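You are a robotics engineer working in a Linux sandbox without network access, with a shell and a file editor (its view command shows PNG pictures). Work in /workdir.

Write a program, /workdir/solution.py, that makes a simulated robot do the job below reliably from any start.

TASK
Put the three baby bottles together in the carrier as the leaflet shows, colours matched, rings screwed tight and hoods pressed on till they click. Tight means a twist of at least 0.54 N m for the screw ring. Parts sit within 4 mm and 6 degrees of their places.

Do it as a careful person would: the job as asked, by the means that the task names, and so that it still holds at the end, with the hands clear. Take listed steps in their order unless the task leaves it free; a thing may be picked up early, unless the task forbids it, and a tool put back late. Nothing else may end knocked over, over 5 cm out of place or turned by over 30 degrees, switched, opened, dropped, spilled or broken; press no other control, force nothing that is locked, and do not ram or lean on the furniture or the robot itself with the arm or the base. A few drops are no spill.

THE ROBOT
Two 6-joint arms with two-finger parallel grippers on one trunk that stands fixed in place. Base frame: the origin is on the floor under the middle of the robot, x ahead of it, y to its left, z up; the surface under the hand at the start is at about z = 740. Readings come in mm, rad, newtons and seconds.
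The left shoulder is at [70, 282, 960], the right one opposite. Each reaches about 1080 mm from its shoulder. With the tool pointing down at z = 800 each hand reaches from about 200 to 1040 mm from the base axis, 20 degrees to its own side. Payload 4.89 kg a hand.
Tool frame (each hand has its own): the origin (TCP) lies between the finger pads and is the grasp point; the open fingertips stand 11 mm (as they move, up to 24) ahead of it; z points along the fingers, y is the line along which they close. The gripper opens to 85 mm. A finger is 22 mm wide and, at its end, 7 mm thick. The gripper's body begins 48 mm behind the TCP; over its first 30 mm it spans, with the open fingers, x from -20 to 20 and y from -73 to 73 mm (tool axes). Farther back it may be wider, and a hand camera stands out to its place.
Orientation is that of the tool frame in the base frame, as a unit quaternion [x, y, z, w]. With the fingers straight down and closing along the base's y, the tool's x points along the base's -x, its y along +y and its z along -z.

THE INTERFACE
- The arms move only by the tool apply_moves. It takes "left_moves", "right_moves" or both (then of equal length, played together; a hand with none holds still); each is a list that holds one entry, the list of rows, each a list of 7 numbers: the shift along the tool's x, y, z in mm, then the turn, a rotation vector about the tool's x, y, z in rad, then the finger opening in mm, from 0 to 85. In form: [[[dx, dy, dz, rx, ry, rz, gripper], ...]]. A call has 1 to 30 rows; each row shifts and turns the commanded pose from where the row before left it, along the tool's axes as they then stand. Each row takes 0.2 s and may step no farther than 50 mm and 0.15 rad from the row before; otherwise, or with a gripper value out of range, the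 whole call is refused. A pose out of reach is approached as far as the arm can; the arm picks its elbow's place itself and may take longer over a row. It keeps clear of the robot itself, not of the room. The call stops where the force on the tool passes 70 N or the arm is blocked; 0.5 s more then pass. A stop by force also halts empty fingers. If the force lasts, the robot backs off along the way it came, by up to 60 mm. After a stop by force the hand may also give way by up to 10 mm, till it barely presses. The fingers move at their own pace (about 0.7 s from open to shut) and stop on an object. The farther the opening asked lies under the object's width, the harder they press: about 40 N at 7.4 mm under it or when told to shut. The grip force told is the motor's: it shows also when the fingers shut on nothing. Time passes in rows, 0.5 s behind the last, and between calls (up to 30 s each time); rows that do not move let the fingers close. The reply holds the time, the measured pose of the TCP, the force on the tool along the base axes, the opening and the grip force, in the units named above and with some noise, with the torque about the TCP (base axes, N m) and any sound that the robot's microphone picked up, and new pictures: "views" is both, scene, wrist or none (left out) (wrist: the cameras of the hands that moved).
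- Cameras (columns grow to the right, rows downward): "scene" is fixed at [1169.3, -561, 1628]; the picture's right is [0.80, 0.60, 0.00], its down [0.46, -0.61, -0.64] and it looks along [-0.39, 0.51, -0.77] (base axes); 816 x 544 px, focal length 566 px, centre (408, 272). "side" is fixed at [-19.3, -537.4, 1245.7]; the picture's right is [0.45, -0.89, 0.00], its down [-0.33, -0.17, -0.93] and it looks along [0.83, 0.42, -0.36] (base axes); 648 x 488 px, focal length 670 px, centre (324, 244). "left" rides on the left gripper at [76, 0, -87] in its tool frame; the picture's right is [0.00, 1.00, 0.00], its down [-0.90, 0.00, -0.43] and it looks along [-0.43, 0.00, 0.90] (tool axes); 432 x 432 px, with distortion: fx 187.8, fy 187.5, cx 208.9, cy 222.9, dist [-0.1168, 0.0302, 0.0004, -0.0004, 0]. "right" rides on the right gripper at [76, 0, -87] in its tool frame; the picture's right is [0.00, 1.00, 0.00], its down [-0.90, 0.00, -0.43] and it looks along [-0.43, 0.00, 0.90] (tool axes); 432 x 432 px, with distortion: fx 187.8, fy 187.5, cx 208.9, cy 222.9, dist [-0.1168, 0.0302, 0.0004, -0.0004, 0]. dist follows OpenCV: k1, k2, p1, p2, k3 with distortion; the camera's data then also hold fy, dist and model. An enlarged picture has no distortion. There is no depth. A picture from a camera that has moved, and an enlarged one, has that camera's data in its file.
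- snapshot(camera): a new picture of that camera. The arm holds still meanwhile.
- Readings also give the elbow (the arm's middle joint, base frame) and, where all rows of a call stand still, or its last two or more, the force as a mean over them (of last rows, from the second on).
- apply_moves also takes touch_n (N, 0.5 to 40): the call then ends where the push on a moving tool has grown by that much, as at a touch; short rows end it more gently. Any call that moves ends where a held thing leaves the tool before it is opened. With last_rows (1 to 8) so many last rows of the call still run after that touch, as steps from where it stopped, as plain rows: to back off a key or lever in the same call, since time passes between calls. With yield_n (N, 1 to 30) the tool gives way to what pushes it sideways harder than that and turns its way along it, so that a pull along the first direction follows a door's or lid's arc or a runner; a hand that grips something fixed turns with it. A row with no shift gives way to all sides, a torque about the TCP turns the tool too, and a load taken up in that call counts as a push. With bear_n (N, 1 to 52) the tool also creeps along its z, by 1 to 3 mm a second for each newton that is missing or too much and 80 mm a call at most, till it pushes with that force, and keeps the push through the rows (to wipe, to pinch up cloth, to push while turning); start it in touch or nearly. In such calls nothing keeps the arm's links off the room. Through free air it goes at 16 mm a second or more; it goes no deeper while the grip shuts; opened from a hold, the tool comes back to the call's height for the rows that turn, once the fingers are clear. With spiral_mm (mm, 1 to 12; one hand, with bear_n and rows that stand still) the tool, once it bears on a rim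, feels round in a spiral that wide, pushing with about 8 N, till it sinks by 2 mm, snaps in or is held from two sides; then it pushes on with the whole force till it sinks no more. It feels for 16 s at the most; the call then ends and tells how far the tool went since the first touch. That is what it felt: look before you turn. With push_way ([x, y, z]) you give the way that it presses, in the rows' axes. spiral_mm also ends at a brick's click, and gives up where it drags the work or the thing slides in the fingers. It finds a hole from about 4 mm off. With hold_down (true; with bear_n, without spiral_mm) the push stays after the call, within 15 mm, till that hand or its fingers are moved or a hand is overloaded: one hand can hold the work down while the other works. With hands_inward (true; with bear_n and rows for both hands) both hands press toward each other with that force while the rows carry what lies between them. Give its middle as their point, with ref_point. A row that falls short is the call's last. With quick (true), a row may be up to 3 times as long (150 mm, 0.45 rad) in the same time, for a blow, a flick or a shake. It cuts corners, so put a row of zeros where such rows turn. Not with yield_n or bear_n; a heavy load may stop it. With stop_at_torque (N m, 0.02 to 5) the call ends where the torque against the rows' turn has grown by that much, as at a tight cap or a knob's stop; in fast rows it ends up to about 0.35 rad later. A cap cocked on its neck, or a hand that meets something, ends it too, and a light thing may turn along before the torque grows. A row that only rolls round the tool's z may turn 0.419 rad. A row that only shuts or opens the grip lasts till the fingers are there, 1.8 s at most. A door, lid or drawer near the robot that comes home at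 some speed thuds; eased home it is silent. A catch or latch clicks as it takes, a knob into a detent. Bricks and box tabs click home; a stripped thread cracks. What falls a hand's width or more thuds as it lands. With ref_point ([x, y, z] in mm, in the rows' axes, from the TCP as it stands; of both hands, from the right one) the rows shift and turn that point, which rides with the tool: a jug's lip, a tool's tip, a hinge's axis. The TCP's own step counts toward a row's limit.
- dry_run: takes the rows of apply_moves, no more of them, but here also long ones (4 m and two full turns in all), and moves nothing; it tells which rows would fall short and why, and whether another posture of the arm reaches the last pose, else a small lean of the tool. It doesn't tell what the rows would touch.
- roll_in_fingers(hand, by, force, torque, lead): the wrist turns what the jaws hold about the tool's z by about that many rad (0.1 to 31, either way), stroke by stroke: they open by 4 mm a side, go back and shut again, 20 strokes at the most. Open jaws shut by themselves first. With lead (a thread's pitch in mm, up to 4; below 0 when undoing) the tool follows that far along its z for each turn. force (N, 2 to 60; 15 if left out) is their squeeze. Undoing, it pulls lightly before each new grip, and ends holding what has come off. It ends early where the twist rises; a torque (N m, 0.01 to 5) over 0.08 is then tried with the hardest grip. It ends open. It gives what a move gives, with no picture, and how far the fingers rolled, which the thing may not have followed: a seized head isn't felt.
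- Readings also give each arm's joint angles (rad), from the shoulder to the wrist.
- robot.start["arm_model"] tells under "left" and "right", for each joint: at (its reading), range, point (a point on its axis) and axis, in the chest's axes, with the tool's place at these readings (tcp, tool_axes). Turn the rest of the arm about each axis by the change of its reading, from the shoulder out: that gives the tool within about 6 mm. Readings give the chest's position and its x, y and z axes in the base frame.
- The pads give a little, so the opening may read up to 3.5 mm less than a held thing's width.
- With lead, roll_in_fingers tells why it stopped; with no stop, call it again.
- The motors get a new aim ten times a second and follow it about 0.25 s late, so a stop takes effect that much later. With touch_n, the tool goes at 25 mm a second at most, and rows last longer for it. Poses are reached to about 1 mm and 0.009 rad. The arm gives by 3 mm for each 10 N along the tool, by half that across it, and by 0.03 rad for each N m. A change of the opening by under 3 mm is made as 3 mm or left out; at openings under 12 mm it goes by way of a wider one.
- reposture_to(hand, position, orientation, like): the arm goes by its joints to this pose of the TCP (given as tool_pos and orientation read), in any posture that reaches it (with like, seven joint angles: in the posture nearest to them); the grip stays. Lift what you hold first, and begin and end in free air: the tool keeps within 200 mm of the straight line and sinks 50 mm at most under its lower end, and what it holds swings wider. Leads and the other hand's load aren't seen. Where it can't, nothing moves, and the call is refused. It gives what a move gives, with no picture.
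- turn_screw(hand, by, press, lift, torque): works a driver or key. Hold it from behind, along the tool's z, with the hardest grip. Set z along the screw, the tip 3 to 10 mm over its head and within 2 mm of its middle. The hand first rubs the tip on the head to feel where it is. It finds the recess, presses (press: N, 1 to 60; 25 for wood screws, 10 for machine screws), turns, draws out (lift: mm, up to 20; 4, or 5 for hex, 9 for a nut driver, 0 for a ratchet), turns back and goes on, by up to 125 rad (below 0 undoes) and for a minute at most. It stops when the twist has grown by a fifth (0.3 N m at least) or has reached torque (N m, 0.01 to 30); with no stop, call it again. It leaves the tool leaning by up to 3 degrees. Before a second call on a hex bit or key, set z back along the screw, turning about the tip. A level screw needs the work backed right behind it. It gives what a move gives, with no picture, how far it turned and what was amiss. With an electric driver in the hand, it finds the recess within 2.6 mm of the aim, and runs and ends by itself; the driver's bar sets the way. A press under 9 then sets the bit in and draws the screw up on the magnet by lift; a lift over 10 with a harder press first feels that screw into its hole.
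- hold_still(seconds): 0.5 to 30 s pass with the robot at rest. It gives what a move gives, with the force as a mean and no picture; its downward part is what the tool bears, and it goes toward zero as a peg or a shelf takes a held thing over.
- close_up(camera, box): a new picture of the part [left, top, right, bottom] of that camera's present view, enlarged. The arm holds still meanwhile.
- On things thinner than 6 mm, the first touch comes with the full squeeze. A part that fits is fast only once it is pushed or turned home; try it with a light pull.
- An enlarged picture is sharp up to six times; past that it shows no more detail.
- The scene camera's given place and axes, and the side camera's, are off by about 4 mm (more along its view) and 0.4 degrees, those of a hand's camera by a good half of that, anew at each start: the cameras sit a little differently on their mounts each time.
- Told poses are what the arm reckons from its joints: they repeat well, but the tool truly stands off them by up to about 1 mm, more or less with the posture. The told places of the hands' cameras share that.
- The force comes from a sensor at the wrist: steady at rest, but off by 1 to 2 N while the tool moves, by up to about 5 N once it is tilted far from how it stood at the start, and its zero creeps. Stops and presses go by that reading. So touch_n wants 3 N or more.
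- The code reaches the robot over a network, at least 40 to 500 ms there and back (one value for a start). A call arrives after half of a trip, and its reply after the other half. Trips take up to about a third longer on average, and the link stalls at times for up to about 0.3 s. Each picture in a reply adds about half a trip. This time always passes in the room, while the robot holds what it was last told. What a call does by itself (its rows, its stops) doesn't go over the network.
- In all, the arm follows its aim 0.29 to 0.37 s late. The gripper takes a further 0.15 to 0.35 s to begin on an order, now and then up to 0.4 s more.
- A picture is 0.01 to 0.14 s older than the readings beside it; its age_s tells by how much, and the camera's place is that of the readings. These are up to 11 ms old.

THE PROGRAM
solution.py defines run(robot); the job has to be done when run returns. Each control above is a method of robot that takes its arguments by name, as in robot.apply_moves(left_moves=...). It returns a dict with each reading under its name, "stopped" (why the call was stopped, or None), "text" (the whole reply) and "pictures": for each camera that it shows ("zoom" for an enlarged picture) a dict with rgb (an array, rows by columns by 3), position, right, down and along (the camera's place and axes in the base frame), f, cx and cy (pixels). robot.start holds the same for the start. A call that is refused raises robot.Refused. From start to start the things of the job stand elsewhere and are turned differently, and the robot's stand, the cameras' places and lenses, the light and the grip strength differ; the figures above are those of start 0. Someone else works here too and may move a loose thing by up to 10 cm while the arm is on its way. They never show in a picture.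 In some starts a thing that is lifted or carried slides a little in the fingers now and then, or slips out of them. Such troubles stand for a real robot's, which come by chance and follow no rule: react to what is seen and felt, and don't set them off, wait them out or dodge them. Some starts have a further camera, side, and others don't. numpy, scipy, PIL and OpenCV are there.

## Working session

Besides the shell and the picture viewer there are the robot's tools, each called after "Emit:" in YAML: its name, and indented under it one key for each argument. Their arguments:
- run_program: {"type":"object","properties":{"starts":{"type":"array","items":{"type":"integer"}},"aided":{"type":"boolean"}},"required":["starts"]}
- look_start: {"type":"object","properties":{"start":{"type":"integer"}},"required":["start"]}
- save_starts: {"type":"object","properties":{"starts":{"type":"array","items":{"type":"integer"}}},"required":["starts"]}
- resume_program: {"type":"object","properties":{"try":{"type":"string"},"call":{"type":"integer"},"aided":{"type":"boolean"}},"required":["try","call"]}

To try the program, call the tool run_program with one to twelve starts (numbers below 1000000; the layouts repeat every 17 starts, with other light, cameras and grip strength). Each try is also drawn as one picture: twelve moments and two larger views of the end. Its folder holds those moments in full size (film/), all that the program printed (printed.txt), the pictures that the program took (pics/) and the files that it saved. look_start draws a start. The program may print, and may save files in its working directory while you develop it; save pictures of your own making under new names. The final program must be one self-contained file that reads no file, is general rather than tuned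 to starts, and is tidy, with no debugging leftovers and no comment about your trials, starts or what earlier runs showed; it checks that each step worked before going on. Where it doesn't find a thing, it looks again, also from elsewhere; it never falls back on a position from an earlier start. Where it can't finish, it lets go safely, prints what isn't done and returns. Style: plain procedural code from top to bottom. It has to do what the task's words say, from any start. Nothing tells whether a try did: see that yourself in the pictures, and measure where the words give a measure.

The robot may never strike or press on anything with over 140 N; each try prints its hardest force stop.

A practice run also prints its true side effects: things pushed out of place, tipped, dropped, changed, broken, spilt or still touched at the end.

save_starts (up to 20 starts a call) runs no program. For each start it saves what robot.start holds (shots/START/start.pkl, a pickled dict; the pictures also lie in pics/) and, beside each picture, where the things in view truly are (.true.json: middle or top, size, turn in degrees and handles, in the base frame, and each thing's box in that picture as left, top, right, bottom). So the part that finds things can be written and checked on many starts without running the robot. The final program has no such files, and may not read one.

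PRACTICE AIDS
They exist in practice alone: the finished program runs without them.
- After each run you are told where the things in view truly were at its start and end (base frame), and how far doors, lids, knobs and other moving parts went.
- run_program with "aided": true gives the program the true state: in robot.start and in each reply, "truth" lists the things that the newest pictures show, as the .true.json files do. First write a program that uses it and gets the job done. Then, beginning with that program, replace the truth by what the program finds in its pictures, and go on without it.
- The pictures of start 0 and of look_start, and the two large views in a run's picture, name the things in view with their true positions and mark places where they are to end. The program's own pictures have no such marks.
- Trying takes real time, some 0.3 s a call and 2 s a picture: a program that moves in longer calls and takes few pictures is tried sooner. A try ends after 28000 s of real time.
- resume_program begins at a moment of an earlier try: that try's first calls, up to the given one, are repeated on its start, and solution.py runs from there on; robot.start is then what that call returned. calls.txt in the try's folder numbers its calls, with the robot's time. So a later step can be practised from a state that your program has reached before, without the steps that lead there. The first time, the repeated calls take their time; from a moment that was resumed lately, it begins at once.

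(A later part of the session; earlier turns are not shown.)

```bash
cd /workdir && wc -l src/*.py dev/*.py && cat src/a_head.py src/b_see.py
```

```text
    92 src/a_head.py
   272 src/b_see.py
    74 src/c_move.py
   308 src/d_plan.py
   371 src/e_job.py
  1117 dev/clean.py
    29 dev/col.py
    38 dev/e1.py
    64 dev/e2.py
    26 dev/e3.py
     9 dev/e4.py
    20 dev/e5.py
    28 dev/e6.py
    35 dev/e7.py
    34 dev/e8.py
    21 dev/e9.py
    25 dev/geo.py
  1169 dev/hooked.py
    52 dev/hooks.py
    65 dev/lib0.py
     9 dev/mk.py
   120 dev/mock.py
    15 dev/mont.py
    14 dev/orth.py
    26 dev/plan.py
    13 dev/reach.py
    11 dev/stat.py
    20 dev/t1.py
    66 dev/t2.py
    34 dev/t3.py
    29 dev/t4.py
     9 dev/tab.py
     9 dev/truth.py
    11 dev/v1.py
     4 dev/v2.py
  4239 total
"""Put three baby bottles together in their carrier.

The left hand sets in the bottles, vents and teats; the right hand screws on the rings, while the
left one holds the bottle, and presses on the hoods.  Everything is found with the hand cameras.
Lengths are in mm, forces in N, and headings and tilts in degrees.
"""
import cv2
import numpy as np
from scipy.optimize import least_squares
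from scipy.spatial.transform import Rotation

TABLE_Z = 740.0
TABLE_RGB = np.array([0.73, 1.0, 0.84])
UP = np.array([0.0, 0.0, 1.0])
COLOURS = ("pink", "yellow", "blue")

# Lowest hue, highest hue and least saturation of each colour, after white balance.
HUES = {
    "pink": (310, 358, 0.13),
    "latex": (18, 62, 0.24),
    "yellow": (40, 75, 0.30),
    "green": (95, 134, 0.33),
    "table": (134, 178, 0.16),
    "blue": (195, 235, 0.24),
}

# The coloured surface of each part as (height above its foot, radius).  Of the clear bottle only
# the band shows, of the vent only the head; the carrier's "radius" scales its rectangle.
PROFILES = {
    "bottle": [(56, 26.4), (69.5, 26.3)],
    "vent": [(67.5, 0), (67.5, 12.9), (70.5, 14.6), (74.3, 14.6), (74.3, 17.3), (77.5, 17.4), (77.5, 10.5),
             (86, 10.3), (87.2, 9.3), (87.2, 0)],
    "teat": [(0, 0), (0, 17.5), (2, 17.5), (2, 14.2), (14.5, 12.8), (19.5, 10.3), (25, 5), (31.8, 5.2),
             (33, 6), (37.3, 4.1), (37.3, 0)],
    "ring": [(0, 0), (0, 24.7), (13.3, 24.7), (13.3, 22), (19, 22), (20.4, 21), (20.4, 0)],
    "hood": [(0, 0), (0, 24.5), (18, 24.3), (34.7, 22.5), (45, 16.1), (45, 0)],
    "carrier": [(0, 0), (0, 1), (34, 1), (34, 0)],
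}
CARRIER_HALF = np.array([135.0, 42.0])
WELL_PITCH = 90.0

# The room that each part takes up, as stacked discs (radius, top above its foot).
BULK = {
    "bottle": [(26.5, 78), (17.5, 100)],
    "vent": [(17.5, 78), (10.5, 88)],
    "teat": [(17.5, 3), (14, 20), (6, 39)],
    "ring": [(25, 21)],
    "hood": [(24.5, 46)],
    "carrier": [(0, 34)],
    "rack": [(40, 66)],
}

# Height of each part's foot over the table: as it lies ready, and in the finished bottle.
READY = {"bottle": 0, "vent": 11, "teat": 0, "ring": 0, "hood": 0}
SEATED = {"bottle": 6, "vent": 31, "teat": 109, "ring": 97, "hood": 110}

# How each part is held.  The part's axis crosses the tool's axis at "depth", the fingertips reach
# "beyond" that and stay "above" its foot; the fingers go from "open" to "shut" and stop at "width".
GRIPS = {
    "bottle": dict(depth=15, beyond=8.6, above=82.6, open=58, shut=25, width=(31, 39), tilts=range(10, 41, 5)),
    "vent": dict(depth=15, beyond=8.6, above=70, open=46, shut=27, width=(31, 38), tilts=range(20, 56, 5)),
    "teat": dict(depth=16, beyond=8, above=4.2, open=44, shut=22.5, width=(19, 30), tilts=range(0, 41, 5)),
    "ring": dict(depth=19.2, beyond=2.2, above=4, open=62, shut=40, width=(45, 52), tilts=range(0, 26, 5)),
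    "hood": dict(depth=16, beyond=7, above=17, open=64, shut=36, width=(39, 50), tilts=range(0, 36, 5)),
    "body": dict(depth=8, beyond=13, above=38, open=68, shut=40, width=(47, 55), tilts=[58]),
}

THREAD_PITCH = 3.0
TIGHT = 0.70  # N m, with some margin over the twist that counts as tight
WELL_REACH = {"left": 985.0, "right": 872.0}  # how far from its base each arm can work at a well
WRIST_MAX_Y = 400.0  # the wall on the left
CARRY_Z = TABLE_Z + 205
LOOK_Z = TABLE_Z + 225

# Places (x, y, heading, tilt) to look from.  The first three also serve to calibrate the camera.
VANTAGES = {
    "left": [(770, 220, 0, 0), (770, 220, -65, 0), (770, 220, 65, 0), (900, 220, 0, 25), (700, 20, -15, 15),
             (700, 300, 15, 15), (860, 80, -35, 20), (880, 360, 25, 25)],
    "right": [(790, -340, 0, 0), (790, -340, -65, 0), (790, -340, 65, 0), (700, -110, 10, 15), (890, -330, 0, 15),
              (700, -480, -10, 15), (860, -130, 35, 15), (860, -520, -20, 15)],
}
PARKED = {"left": np.array([660.0, 320.0, 1000.0]), "right": np.array([670.0, -400.0, 1000.0])}

# A grid of cells over the table top.
CELL = 4.0
GRID = np.dstack(np.mgrid[560:1200:CELL, -680:560:CELL])

state = {}


class Trouble(Exception):
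    """A step did not go as it should."""


# ---------------------------------------------------------------- geometry

def unit(angle):
    """The level unit vector at this heading."""
    return np.array([np.cos(np.radians(angle)), np.sin(np.radians(angle)), 0.0])


def turn_matrix(rotation_vector):
    return Rotation.from_rotvec(rotation_vector).as_matrix()


def turn_onto(a, b):
    """The rotation vector of the shortest turn from one unit vector to another."""
    axis = np.cross(a, b)
    size = np.linalg.norm(axis)
    return axis * np.arctan2(size, a @ b) / max(size, 1e-9)


def hand_boxes(gap):
    """Corners of boxes that cover the gripper at this opening, in the tool frame."""
    tip, pad = np.interp(gap, [20, 35, 49, 70, 85], [24, 23.6, 21.4, 16.2, 11]), gap / 2
    finger = [((-11, 11), (pad, pad + 8), (tip - 14, tip)),
              ((-11, 11), (pad, pad + 13), (tip - 44, tip - 14)),
              ((-18, 18), (pad - 4, pad + 28), (tip - 66, tip - 44)),
              ((-20, 20), (0, 70), (-85, -48))]
    boxes = finger + [(x, (-y[1], -y[0]), z) for x, y, z in finger]
    boxes += [((-38, 38), (-38, 38), (-240, -85)), ((-53, -30), (-16, 16), (-121, -83)),
              ((65, 98), (-13, 13), (-114, -82))]
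    return np.array([[(x, y, z) for x in xs for y in ys for z in zs] for xs, ys, zs in boxes], float)


def surface_mesh(kind):
    """A grid of points on the part's coloured surface: rows up the profile, columns round it."""
    profile = np.array(PROFILES[kind], float)
    rows = [profile[0]]
    for a, b in zip(profile, profile[1:]):
        rows += list(np.linspace(a, b, int(abs(b[0] - a[0]) / 3.5) + 2)[1:])
    if kind == "carrier":
        corners = CARRIER_HALF * [[1, 1], [-1, 1], [-1, -1], [1, -1], [1, 1]]
        section = np.vstack([np.linspace(a, b, n, endpoint=False)
                             for a, b, n in zip(corners, corners[1:], (30, 14, 30, 14))])
    else:
        section = np.array([unit(a)[:2] for a in np.arange(0, 360, 7.5)])
    section = np.vstack([section, section[:1]])
    return np.array([np.c_[section * r, np.full(len(section), z)] for z, r in rows])


MESHES = {kind: surface_mesh(kind) for kind in PROFILES}


def placed(points, pose):
    """Points of a part in the base frame; a pose is the foot's place and a rotation vector."""
    return points @ turn_matrix(pose[3:]).T + pose[:3]


def upright(x, y, z, heading=0.0):
    return np.array([x, y, z, 0.0, 0.0, np.radians(heading)])


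# ---------------------------------------------------------------- pictures

def project(view, points):
    """Pixels of points in the base frame."""
    seen = (points - view["position"]) @ view["axes"]
    x, y = np.moveaxis(seen[..., :2] / np.maximum(seen[..., 2:], 5.0), -1, 0)
    k1, k2, p1, p2, k3 = view["dist"]
    r2 = np.minimum(x * x + y * y, 4.0)
    gain = 1 + r2 * (k1 + r2 * (k2 + r2 * k3))
    x, y = (x * gain + 2 * p1 * x * y + p2 * (r2 + 2 * x * x),
            y * gain + 2 * p2 * x * y + p1 * (r2 + 2 * y * y))
    return np.stack([x, y], -1) * view["focal"] + view["centre"]


def point_at_height(view, pixel, z):
    """Where the ray through a pixel meets the level z."""
    plain = (np.array(pixel, float) - view["centre"]) / view["focal"]
    plain = cv2.undistortPoints(plain.reshape(1, 1, 2), np.eye(3), view["dist"]).ravel()
    ray = view["axes"] @ np.append(plain, 1.0)
    return view["position"] + ray * (z - view["position"][2]) / min(ray[2], -1e-3)


def sample(image, pixels, outside=0.0):
    """Values of an image at pixels of any array shape."""
    flat = np.clip(pixels, -1e4, 1e4).reshape(-1, pixels.shape[-2], 2).astype(np.float32)
    values = cv2.remap(image.astype(np.float32), flat, None, cv2.INTER_LINEAR, borderValue=outside)
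    return values.reshape(pixels.shape[:-1] + image.shape[2:])


def fill_hull(mask, pixels):
    hull = cv2.convexHull(np.clip(pixels, -2e3, 2e3).reshape(-1, 2).astype(np.float32))
    cv2.fillConvexPoly(mask, np.round(hull * 8).astype(np.int32), 1, shift=3)


def remounted(view, mount):
    """The view with its camera shifted and turned on the hand by the six numbers of mount."""
    tool = view["tool"][1]
    return dict(view, position=view["told"][0] + tool @ mount[:3],
                axes=turn_matrix(tool @ mount[3:]) @ view["told"][1])


def make_view(hand, picture, tool, gap):
    """A picture with its corrected camera, balanced colours and the part that the hand hides."""
    rgb = cv2.GaussianBlur(picture["rgb"].astype(np.float32) / 255, (0, 0), 0.6)
    if hand not in state["gains"]:
        hsv = cv2.cvtColor(rgb, cv2.COLOR_RGB2HSV)
        table = rgb[(abs(hsv[..., 0] - 150) < 25) & (hsv[..., 1] > 0.17) & (hsv[..., 2] > 0.12)]
        state["gains"][hand] = TABLE_RGB / np.median(table / table[:, 1:2], axis=0)
    rgb = (rgb * state["gains"][hand]).astype(np.float32)
    view = {"rgb": rgb, "hsv": cv2.cvtColor(rgb, cv2.COLOR_RGB2HSV),
            "told": (np.array(picture["position"], float),
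                     np.array([picture["right"], picture["down"], picture["along"]], float).T),
            "focal": np.array([picture["f"], picture.get("fy", picture["f"])], float),
            "centre": np.array([picture["cx"], picture["cy"]], float),
            "dist": np.array(picture.get("dist", np.zeros(5)), float),
            "tool": tool, "masks": {}}
    view = remounted(view, state["mount"][hand])
    view["hidden"] = np.zeros(rgb.shape[:2], np.uint8)
    for box in hand_boxes(gap)[:9]:
        box = box + 1.5 * np.sign(box - box.mean(axis=0))
        fill_hull(view["hidden"], project(view, box @ tool[1].T + tool[0]))
    return view


def colour_mask(view, colour):
    """How much each pixel has the colour, from 0 to 1."""
    if colour not in view["masks"]:
        hue, saturation, value = np.moveaxis(view["hsv"], -1, 0)
        if colour == "white":
            mask = (saturation < 0.13) & (value > 0.25)
        else:
            low, high, least = HUES[colour]
            mask = (hue >= low) & (hue < high) & (saturation > least) & (value > 0.07)
        view["masks"][colour] = cv2.GaussianBlur(mask.astype(np.float32), (0, 0), 0.8)
    return view["masks"][colour]


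def outline(view, kind, pose):
    """The part's points on its outline in the picture, their outward normals, and its mask."""
    mesh = MESHES[kind]
    grid = project(view, placed(mesh, pose))
    quads = np.stack([grid[:-1, :-1], grid[:-1, 1:], grid[1:, 1:], grid[1:, :-1]], axis=2)
    a, b = quads[:, :, 2] - quads[:, :, 0], quads[:, :, 3] - quads[:, :, 1]
    facing = a[..., 0] * b[..., 1] < a[..., 1] * b[..., 0]
    mask = np.zeros(view["hidden"].shape, np.uint8)
    for quad in np.round(np.clip(quads[facing], -2e3, 2e3) * 8).astype(np.int32):
        cv2.fillConvexPoly(mask, quad, 1, shift=3)
    stacked = np.pad(facing, ((1, 1), (0, 0)))
    corners = [mesh[:-1, :-1], mesh[:-1, 1:], mesh[1:, 1:], mesh[1:, :-1]]
    neighbours = [stacked[:-2], np.roll(facing, -1, 1), stacked[2:], np.roll(facing, 1, 1)]
    points, sides = [], []
    for k, neighbour in enumerate(neighbours):
        rim = facing & ~neighbour
        points.append((corners[k] + corners[(k + 1) % 4])[rim] / 2)
        sides.append((quads[:, :, (k + 1) % 4] - quads[:, :, k])[rim])
    points, sides = np.vstack(points), np.vstack(sides)
    length = np.linalg.norm(sides, axis=1)
    normals = sides[:, ::-1] * [-1, 1] / np.maximum(length, 1e-6)[:, None]
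    if len(points) == 0:
        return points, normals, mask
    beyond = project(view, placed(points, pose)) + 2.0 * normals
    outer = (length > 0.2) & (sample(mask, beyond) < 0.5)
    return points[outer], normals[outer], mask


def find_edges(view, thing, pose, span):
    """For each outline point in sight, the nearest edge of the thing's colour within span mm."""
    points, normals, mask = outline(view, thing["kind"], pose)
    if len(points) < 8:
        return None
    world = placed(points, pose)
    pixels = project(view, world)
    scale = ((world - view["position"]) @ view["axes"][:, 2]) / view["focal"][0]
    steps = np.linspace(-1, 1, 41) * np.clip(span / np.median(scale), 2.0, 80.0)
    lines = pixels[:, None] + steps[:, None] * normals[:, None]
    colour = sample(colour_mask(view, thing["colour"]), lines) - 0.5
    hidden = sample(view["hidden"], lines, outside=1.0) > 0.1
    falls = (colour[:, :-1] > 0) & (colour[:, 1:] <= 0) & ~hidden[:, :-1] & ~hidden[:, 1:]
    where = steps[:-1] + np.diff(steps) * colour[:, :-1] / np.maximum(-np.diff(colour), 1e-6)
    where = np.where(falls, where, np.inf)
    offset = np.take_along_axis(where, abs(where).argmin(axis=1)[:, None], 1)[:, 0]
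    found = np.isfinite(offset)
    if np.count_nonzero(found) < 8:
        return None
    normals, pixels = normals[found], pixels[found] + offset[found, None] * normals[found]
    fine = np.linspace(-1, 1, 13) * np.clip(0.9 / np.median(scale), 1.5, 4.0)
    slope = np.diff(sample(view["rgb"], pixels[:, None] + fine[:, None] * normals[:, None]), axis=1)
    weight = np.sum(slope ** 2, axis=2) ** 1.5 + 1e-12
    pixels = pixels + normals * (weight @ (fine[1:] + fine[:-1]) / 2 / weight.sum(axis=1))[:, None]
    return {"points": points[found], "normals": normals, "scale": scale[found], "pixels": pixels,
            "in_sight": np.count_nonzero(~hidden[:, 20]), "all": len(points), "mask": mask}


def edge_misfit(view, edges, pose):
    """How far the outline lies from the edges that were found, in mm."""
    apart = project(view, placed(edges["points"], pose)) - edges["pixels"]
    return np.sum(apart * edges["normals"], axis=1) * edges["scale"]


def softened(misfit, width):
    """Residuals for least squares in which a few far ones count little."""
    return np.sign(misfit) * np.sqrt(np.log1p((misfit / width) ** 2))


def fit_pose(view, thing, guess, doubt, spans=(12, 6, 3, 1.5)):
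    """Fit the thing's outline to the picture; doubt tells how far each number of the pose may be off.

    Returns the pose and the share of the outline in sight that lies on an edge.
    """
    doubt = np.array(doubt, float)
    basis = np.diag(doubt)[:, doubt > 0]
    change = np.zeros(basis.shape[1])
    for span in spans:
        edges = find_edges(view, thing, guess + basis @ change, span)
        if edges is None:
            return guess, 0.0
        change = least_squares(
            lambda c: np.append(softened(edge_misfit(view, edges, guess + basis @ c), span / 3), c),
            change, method="lm", xtol=1e-3, ftol=1e-3).x
    pose = guess + basis @ change
    close = abs(edge_misfit(view, edges, pose)) < np.maximum(0.9, 1.1 * edges["scale"])
    support = np.count_nonzero(close) / max(edges["in_sight"], 0.4 * edges["all"])
    inside = (edges["mask"] > 0) & (view["hidden"] == 0)
    filled = colour_mask(view, thing["colour"])[inside].mean() if inside.any() else 0.0
    return pose, support * min(1.0, filled / 0.6)


def detect(view, kind, colour, foot_z):
    """All upright parts of a kind and colour in a picture, as (support, pose), best first."""
    thing = {"kind": kind, "colour": colour}
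    heights = [z for z, _ in PROFILES[kind]]
    middle = foot_z + 0.55 * heights[0] + 0.45 * heights[-1]
    mask = (colour_mask(view, colour) > 0.5) & (view["hidden"] == 0)
    _, _, stats, centres = cv2.connectedComponentsWithStats(mask.astype(np.uint8))
    found = []
    for area, centre in zip(stats[1:, cv2.CC_STAT_AREA], centres[1:]):
        spot = point_at_height(view, centre, middle)
        sight = spot - view["position"]
        size = area * (sight @ view["axes"][:, 2] / view["focal"][0]) ** 2
        if not 100 < size < 9000 or np.linalg.norm(sight) > 400:
            continue
        if kind == "bottle":
            spot = spot + 19 * sight / np.linalg.norm(sight[:2])
        found.append(fit_pose(view, thing, upright(spot[0], spot[1], foot_z), (30, 30, 0, 0, 0, 0))[::-1])
    return sorted(found, key=lambda item: -item[0])


def ground_map(view, mask, z, outside=0.0):
    """A mask of the picture laid onto the table's grid at height z."""
    points = np.dstack([GRID, np.full(GRID.shape[:2], z)])
    values = sample(np.where(view["hidden"] > 0, outside, mask), project(view, points), outside)
    return np.where((points - view["position"]) @ view["axes"][:, 2] > 50, values, outside)


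def in_carrier_frame(points, pose):
    return (points[..., :2] - pose[:2]) @ turn_matrix(pose[3:])[:2, :2]


def detect_carrier(view):
    """The carrier in a picture, as (support, pose): a white oblong with table round it."""
    white = ground_map(view, colour_mask(view, "white") - 0.5, TABLE_Z + 30).astype(np.float32)
    patch = np.dstack(np.mgrid[-45:46, -45:46]) * CELL
    best = []
    for heading in range(-175, 0, 5):
        excess = np.max(abs(in_carrier_frame(patch, upright(0, 0, 0, heading))) - CARRIER_HALF, axis=-1)
        inside, around = excess < 0, (excess > 8) & (excess < 24)
        score = cv2.filter2D(white, -1, (inside / inside.sum() - around / around.sum()).astype(np.float32))
        best.append((score.max(), upright(*GRID.reshape(-1, 2)[score.argmax()], TABLE_Z, heading)))
    guess = max(best, key=lambda item: item[0])[1]
    return fit_pose(view, {"kind": "carrier", "colour": "white"}, guess, (30, 30, 0, 0, 0, 0.3),
                    (20, 12, 6, 3, 2))[::-1]
```

```bash
cd /workdir && cat src/c_move.py src/d_plan.py
```

```text
# ---------------------------------------------------------------- moving

def call(name, **arguments):
    """Use a control of the robot and keep the newest value of every reading."""
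    state["reply"] = {**state["reply"], **getattr(state["robot"], name)(**arguments)}
    state["heard"] += "".join(line for line in state["reply"]["text"].splitlines() if "heard" in line)
    return state["reply"]


def reading(hand, name):
    return state["reply"][hand + "_" + name]


def tool_pose(hand):
    return np.array(reading(hand, "tool_pos"), float), Rotation.from_quat(reading(hand, "orientation")).as_matrix()


def orientation(heading, tilt=0.0):
    """Fingers down and closing across the heading, then swung forward by the tilt."""
    return Rotation.from_euler("ZY", [heading, -tilt], degrees=True).as_matrix() @ np.diag([-1.0, 1.0, -1.0])


def play(hand, poses, **options):
    """Step the hand through poses, one row each, from the first one on.  Returns why it stopped, or None."""
    rows = [[*(a.T @ (q - p)), *Rotation.from_matrix(a.T @ b).as_rotvec(), state["opening"][hand]]
            for (p, a), (q, b) in zip(poses, poses[1:])]
    for first in range(0, len(rows), 30):
        moves = {hand + "_moves": [np.array(rows[first:first + 30], float).tolist()]}
        stopped = call("apply_moves", **moves, **options)["stopped"]
        if stopped:
            return stopped
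    return None


def travel(hand, *goals, pace=1.0, **options):
    """Go through (position, orientation) goals in straight, eased legs."""
    poses = [tool_pose(hand)]
    for position, axes in goals:
        origin, first = poses[-1]
        turn = Rotation.from_matrix(first.T @ axes).as_rotvec()
        count = int(max(np.linalg.norm(position - origin) / 30, np.linalg.norm(turn) / 0.09) / pace) + 2
        for share in (1 - np.cos(np.linspace(0, np.pi, count + 1)[1:])) / 2:
            poses.append((origin + share * (position - origin), first @ turn_matrix(share * turn)))
    return play(hand, poses + poses[-1:], **options)


def feel_down(hand, distance, force=5.0, step=5.0):
    """Go straight down by the distance, or until something is touched.  Returns whether it was."""
    origin, axes = tool_pose(hand)
    depths = np.linspace(0, distance, int(np.ceil(abs(distance) / step)) + 1)
    return play(hand, [(origin - UP * depth, axes) for depth in depths], touch_n=force) is not None


def rise(hand, distance):
    origin, axes = tool_pose(hand)
    return travel(hand, (origin + UP * distance, axes))


def twist(hand, centre, angle, step, **options):
    """Turn the hand clockwise about the upright line through centre, following the thread down."""
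    origin, axes = tool_pose(hand)
    poses = []
    for turned in np.linspace(0, angle, int(np.ceil(abs(angle) / step)) + 1):
        turn = turn_matrix(-UP * turned)
        poses.append((centre + turn @ (origin - centre) - UP * THREAD_PITCH * turned / (2 * np.pi), turn @ axes))
    return play(hand, poses, **options)


def set_fingers(hand, opening):
    state["opening"][hand] = opening
    play(hand, [tool_pose(hand)] * 4)
    return reading(hand, "finger_gap")


# ---------------------------------------------------------------- reach and clearance

def arm_base(hand):
    return np.array(state["robot"].start["arm_model"][hand]["point"][0]) + state["reply"]["chest position"]


def reach_to_spare(hand, position, axes):
    """How much farther the elbow could stretch with the tool at this pose."""
    wrist = position - 242 * axes[:, 2]
    out = wrist - arm_base(hand)
    aside = np.arcsin(min(1.0, 134 / np.hypot(out[0], out[1]))) * (1 if hand == "left" else -1)
    plane_normal = unit(np.degrees(np.arctan2(out[1], out[0]) + aside) + 90)
    last_link = np.cross(axes[:, 2], plane_normal)
    forearm_end = out - 100 * last_link / np.linalg.norm(last_link)
    stretch = np.linalg.norm(forearm_end - plane_normal * (forearm_end @ plane_normal))
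    return min(817 - stretch, WRIST_MAX_Y + 20 - wrist[1])


def hand_points(gap):
    """Points all through the front of the hand, in the tool frame."""
    points = []
    for box in hand_boxes(gap):
        low, high = np.maximum(box.min(axis=0), -130), box.max(axis=0)
        spans = [np.linspace(a, b, int((b - a) / 14) + 2) for a, b in zip(low, high)]
        points.append(np.stack(np.meshgrid(*spans), -1).reshape(-1, 3))
    return np.vstack(points)


def side_distance(points, kind, pose):
    """Level distance of points from a part's axis, or from the carrier's rectangle."""
    if kind == "carrier":
        return np.linalg.norm(np.maximum(abs(in_carrier_frame(points, pose)) - CARRIER_HALF, 0), axis=-1)
    return np.linalg.norm(points[..., :2] - pose[:2], axis=-1)


def gaps_to_things(points, apart_from=None):
    """For each disc of each thing on the table: how far the points are beside it, and above it."""
    beside, above = [], []
    for thing in state["things"]:
        if thing["pose"] is not None and thing is not apart_from:
            distance = side_distance(points, thing["kind"], thing["pose"])
            for radius, top in BULK[thing["kind"]]:
                beside.append(distance - radius)
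                above.append(points[..., 2] - thing["pose"][2] - top)
    return np.reshape(beside, (-1, *points.shape[:-1])), np.reshape(above, (-1, *points.shape[:-1]))


def grip_pose(grip, foot, heading, tilt):
    """The tool's pose when it holds an upright part whose foot is at this place."""
    axes, lean = orientation(heading, tilt), np.radians(tilt)
    height = grip["above"] + grip["beyond"] * np.cos(lean) + 11 * np.sin(lean)
    return foot[:3] + UP * height - grip["depth"] * axes[:, 2], axes


def best_heading(hand, grip, foot, tilt, thing, around=None, spread=90):
    """(cost, heading) of the roomiest way to hold a part at a place; a cost of 1000 or more is no way."""
    if around is None:
        out = foot[:3] - arm_base(hand)
        around = np.degrees(np.arctan2(out[1], out[0]))
    points, options = hand_points(grip["open"]), []
    for turn in np.arange(-spread, spread + 1, 6):
        position, axes = grip_pose(grip, foot, around + turn, tilt)
        spare = reach_to_spare(hand, np.append(position[:2], max(position[2], CARRY_Z)), axes)
        beside, above = gaps_to_things(points @ axes.T + position, thing)
        clear = np.maximum(beside, above).min(axis=1)
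        cost = 0.3 * np.sum(np.maximum(0, 14 - clear) ** 2) + 0.03 * max(0, 40 - spare) ** 2
        cost += 1000 * (spare < 6 or clear.min() < 1.5) + 0.1 * abs(turn) + 0.3 * tilt
        options.append((cost, around + turn))
    return min(options)


def plan_grip(hand, thing, goal):
    """(cost, heading, tilt) for taking a thing so that it can be set down upright at the goal."""
    grip, options = GRIPS[thing["kind"]], []
    for tilt in grip["tilts"]:
        cost, heading = best_heading(hand, grip, thing["pose"], tilt, thing)
        options.append((cost + best_heading(hand, grip, goal, tilt, thing)[0], heading, tilt))
    return min(options)


def held_pose(hand):
    """The pose of what the hand holds."""
    (position, axes), (foot, axis) = tool_pose(hand), state["held"][hand]["in_hand"]
    return np.append(position + axes @ foot, turn_onto(UP, axes @ axis))


def note_in_hand(hand, thing, pose):
    position, axes = tool_pose(hand)
    thing["in_hand"] = axes.T @ (pose[:3] - position), axes.T @ turn_matrix(pose[3:])[:, 2]
    thing["pose"], state["held"][hand] = None, thing


def move_over(hand, position, axes):
    """Go to a pose, high enough for the hand and its load to pass over everything on the way."""
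    origin, first = tool_pose(hand)
    points, thing = hand_points(state["opening"][hand]), state["held"][hand]
    if thing:
        rim = np.array([BULK[thing["kind"]][0][0] * unit(angle) for angle in range(0, 360, 45)])
        points = np.vstack([points, (placed(rim, held_pose(hand)) - origin) @ first])
    turn, height = Rotation.from_matrix(first.T @ axes).as_rotvec(), 0.0
    for share in np.linspace(0, 1, int(np.linalg.norm(position - origin) / 20 + np.linalg.norm(turn) * 6) + 2):
        spot = np.append(origin[:2] + share * (position - origin)[:2], 0.0)
        beside, above = gaps_to_things(points @ (first @ turn_matrix(share * turn)).T + spot)
        height = max(height, 11 - np.min(above[beside < 18], initial=11))
    goals = [(np.append(origin[:2], height), first)] if height > origin[2] + 2 else []
    goals += [(np.append(position[:2], height), axes)] if height > position[2] + 2 else []
    stopped = travel(hand, *goals, (position, axes), pace=0.7 if thing else 1.0)
    if stopped:
        raise Trouble(f"the {hand} hand was stopped on its way: {stopped}")
    if np.linalg.norm(tool_pose(hand)[0] - position) > 6:
        raise Trouble(f"the {hand} hand fell short of its goal")


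def park(hand):
    move_over(hand, PARKED[hand], orientation(0))


# ---------------------------------------------------------------- finding things

def wide_view(hand):
    picture = call("snapshot", camera=hand)["pictures"][hand]
    state["wide"][hand] = make_view(hand, picture, tool_pose(hand), reading(hand, "finger_gap"))
    return state["wide"][hand]


def middle_of(kind, pose):
    return placed(UP * (PROFILES[kind][0][0] + PROFILES[kind][-1][0]) / 2, pose)


def close_view(hand, middle, radius=42.0):
    """An enlarged picture of the ball round middle."""
    wide, tool = state["wide"][hand], tool_pose(hand)
    carried = tool[1] @ wide["tool"][1].T
    now = dict(wide, position=tool[0] + carried @ (wide["position"] - wide["tool"][0]), axes=carried @ wide["axes"])
    pixels = project(now, middle + radius * np.vstack([now["axes"].T, -now["axes"].T]))
    size = np.array(wide["hidden"].shape[::-1])
    centre, half = np.clip(pixels.mean(axis=0), 0, size), max(np.ptp(pixels, axis=0).max() / 2, 16)
    box = np.clip([centre - half, centre + half], 0, size).astype(int).ravel().tolist()
    picture = call("close_up", camera=hand, box=box)["pictures"]["zoom"]
    return make_view(hand, picture, tool, reading(hand, "finger_gap"))


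def hide(view, kind, pose):
    """Have the patch of the picture that this part covers left out of account."""
    view["hidden"] |= cv2.dilate(outline(view, kind, pose)[2], np.ones((7, 7), np.uint8))


def look_at(hand, thing, pose, doubt=(15, 15, 0, 0, 0, 0)):
    """Fit a thing near a pose in a new close view.  Returns its pose and the support for it."""
    view = close_view(hand, middle_of(thing["kind"], pose))
    load = state["held"][hand]
    if load and load is not thing:
        hide(view, load["kind"], held_pose(hand))
    return fit_pose(view, thing, pose, doubt)


def looks_hollow(view, kind, pose):
    """Whether the middle of the part's top is dark, as a ring's is and a hood's is not."""
    value = view["hsv"][..., 2]
    top = np.array([6 * unit(angle) + UP * PROFILES[kind][-1][0] for angle in range(0, 360, 40)])
    bright = np.percentile(value[outline(view, kind, pose)[2] > 0], 80)
    return np.median(sample(value, project(view, placed(top, pose)))) < 0.58 * bright


def things(kind, colour=None):
    return [thing for thing in state["things"] if thing["kind"] == kind and colour in (None, thing["colour"])]


def is_loose(thing):
    return thing["kind"] in READY and not thing["seat"] and all(thing is not t for t in state["held"].values())


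def note_sighting(view, group, pose):
    """Give a pose that was seen to the thing of a group of like things that it must belong to."""
    def unlikeness(thing):
        if thing["pose"] is None:
            return 30.0
        pixel = project(view, middle_of(thing["kind"], thing["pose"]))[None]
        gone = sample(colour_mask(view, thing["colour"]) + view["hidden"], pixel, outside=1.0)[0] < 0.3
        return min(np.linalg.norm(thing["pose"][:2] - pose[:2]), 31.0 if gone or len(group) == 1 else np.inf)

    thing = min(group, key=unlikeness)
    if unlikeness(thing) > 31:
        return None
    thing["pose"] = pose
    return thing


def take_stock(hand, recheck=False):
    """Note the loose parts and the bare table in a wide picture.  Returns the close views it took."""
    view, sightings = wide_view(hand), []
    for thing in state["things"]:
        if thing["seat"]:
            hide(view, thing["kind"], thing["pose"])
    state["bare"] |= ground_map(view, colour_mask(view, "table"), TABLE_Z) > 0.5
    for kind, colour in dict.fromkeys((t["kind"], t["colour"]) for t in state["things"] if is_loose(t)):
        group = [thing for thing in things(kind, colour) if is_loose(thing)]
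        for support, pose in detect(view, kind, colour, TABLE_Z + READY[kind]):
            known = any(t["pose"] is not None and np.linalg.norm(t["pose"][:2] - pose[:2]) < 8 for t in group)
            if support < 0.45 or (known and not recheck):
                continue
            close = close_view(hand, middle_of(kind, pose))
            fitted, support = fit_pose(close, group[0], pose, (15, 15, 2 * recheck, 0, 0, 0))
            if support < 0.75 or (kind in ("ring", "hood") and looks_hollow(close, kind, fitted) != (kind == "ring")):
                continue
            thing = note_sighting(view, group, upright(*fitted[:2], pose[2]))
            if thing and kind != "vent":
                sightings.append((thing, close, find_edges(close, thing, fitted, 1.5), fitted))
    return sightings


def calibrate(hand):
    """Work out how the camera sits on the hand, from the same parts seen at three headings."""
    sightings = []
    for x, y, heading, tilt in VANTAGES[hand][:3]:
        move_over(hand, np.array([x, y, LOOK_Z - 20]), orientation(heading, tilt))
        sightings += take_stock(hand, recheck=True)
    sightings = [s for s in sightings if s[2] and np.linalg.norm(s[3][:2] - s[0]["pose"][:2]) < 15]
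    seen = list({id(s[0]): s[0] for s in sightings}.values())
    if len(sightings) < len(seen) + 3:
        raise Trouble(f"the {hand} camera sees too little to be calibrated")
    doubt = np.repeat([2.5, 0.004], 3)

    def poses(numbers):
        return {id(t): t["pose"] + np.append(shift, np.zeros(4)) for t, shift in zip(seen, numbers[6:].reshape(-1, 2))}

    def residuals(numbers):
        now = poses(numbers)
        misfit = [edge_misfit(remounted(view, numbers[:6] * doubt), edges, now[id(thing)])
                  for thing, view, edges, _ in sightings]
        return np.append(softened(np.concatenate(misfit), 0.6), numbers[:6])

    best = least_squares(residuals, np.zeros(6 + 2 * len(seen)), method="lm").x
    state["mount"][hand], fitted = best[:6] * doubt, poses(best)
    for thing in seen:
        thing["pose"] = fitted[id(thing)]


def note_carrier(pose):
    """Give the carrier a new pose, and with it everything that stands in it."""
    carrier = things("carrier")[0]
    for thing in state["things"]:
        if thing["seat"]:
            thing["pose"][:2] = placed(np.append(in_carrier_frame(thing["pose"], carrier["pose"]), 0), pose)[:2]
    carrier["pose"] = pose


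def read_tags(view, pose):
    """Note which well has which colour, if all three tags on the carrier's front can be read."""
    wells = {}
    for along in (-WELL_PITCH, 0.0, WELL_PITCH):
        patch = np.array([(along + dx, -CARRIER_HALF[1], 17 + dz) for dx in (-10, 0, 10) for dz in (-3, 0, 3)])
        for colour in COLOURS:
            if sample(colour_mask(view, colour), project(view, placed(patch, pose))).mean() > 0.5:
                wells[colour] = along
    if len(set(wells.values())) == 3:
        state["wells"] = wells


def look_around(hand, found, near=None):
    """Look from one vantage after another, the nearest to a place first, until found() is true."""
    near = tool_pose(hand)[0] if near is None else near
    for x, y, heading, tilt in sorted(VANTAGES[hand], key=lambda v: np.hypot(v[0] - near[0], v[1] - near[1])):
        if found():
            break
        move_over(hand, np.array([x, y, LOOK_Z]), orientation(heading, tilt))
        take_stock(hand)
    return found()


def find_carrier(hand):
    """Find the carrier and its tags, looking from its front."""
    side = 1 if hand == "left" else -1
    for x, y, heading in ((680, -70, 0), (650, 0, -20 * side), (740, -140, 10), (780, -70, -30 * side), (620, -70, 0)):
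        move_over(hand, np.array([x, y, LOOK_Z]), orientation(heading, 15))
        take_stock(hand)
        support, pose = detect_carrier(state["wide"][hand])
        if support > 0.55:
            note_carrier(pose)
            read_tags(state["wide"][hand], pose)
            if state["wells"]:
                return
    raise Trouble("the carrier or its colour tags cannot be seen")


def refit_carrier(hand):
    """Measure the carrier from where the hand is; if it is not where it stood, look for it."""
    carrier = things("carrier")[0]
    pose, support = fit_pose(wide_view(hand), carrier, carrier["pose"], (15, 15, 0, 0, 0, 0.1), (12, 6, 3, 2))
    if support < 0.5:
        find_carrier(hand)
        raise Trouble("the carrier had been moved")
    note_carrier(pose)


def refit_bottle(hand, colour):
    """Measure a bottle that stands in the carrier; if it is not where it stood, look for the carrier."""
    bottle = things("bottle", colour)[0]
    pose, support = look_at(hand, bottle, bottle["pose"])
    if support < 0.55:
        find_carrier(hand)
        raise Trouble(f"the {colour} bottle was not where it had stood")
    shift = pose[:2] - bottle["pose"][:2]
    for thing in state["things"]:
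        if thing["seat"] == colour:
            thing["pose"][:2] += shift
```

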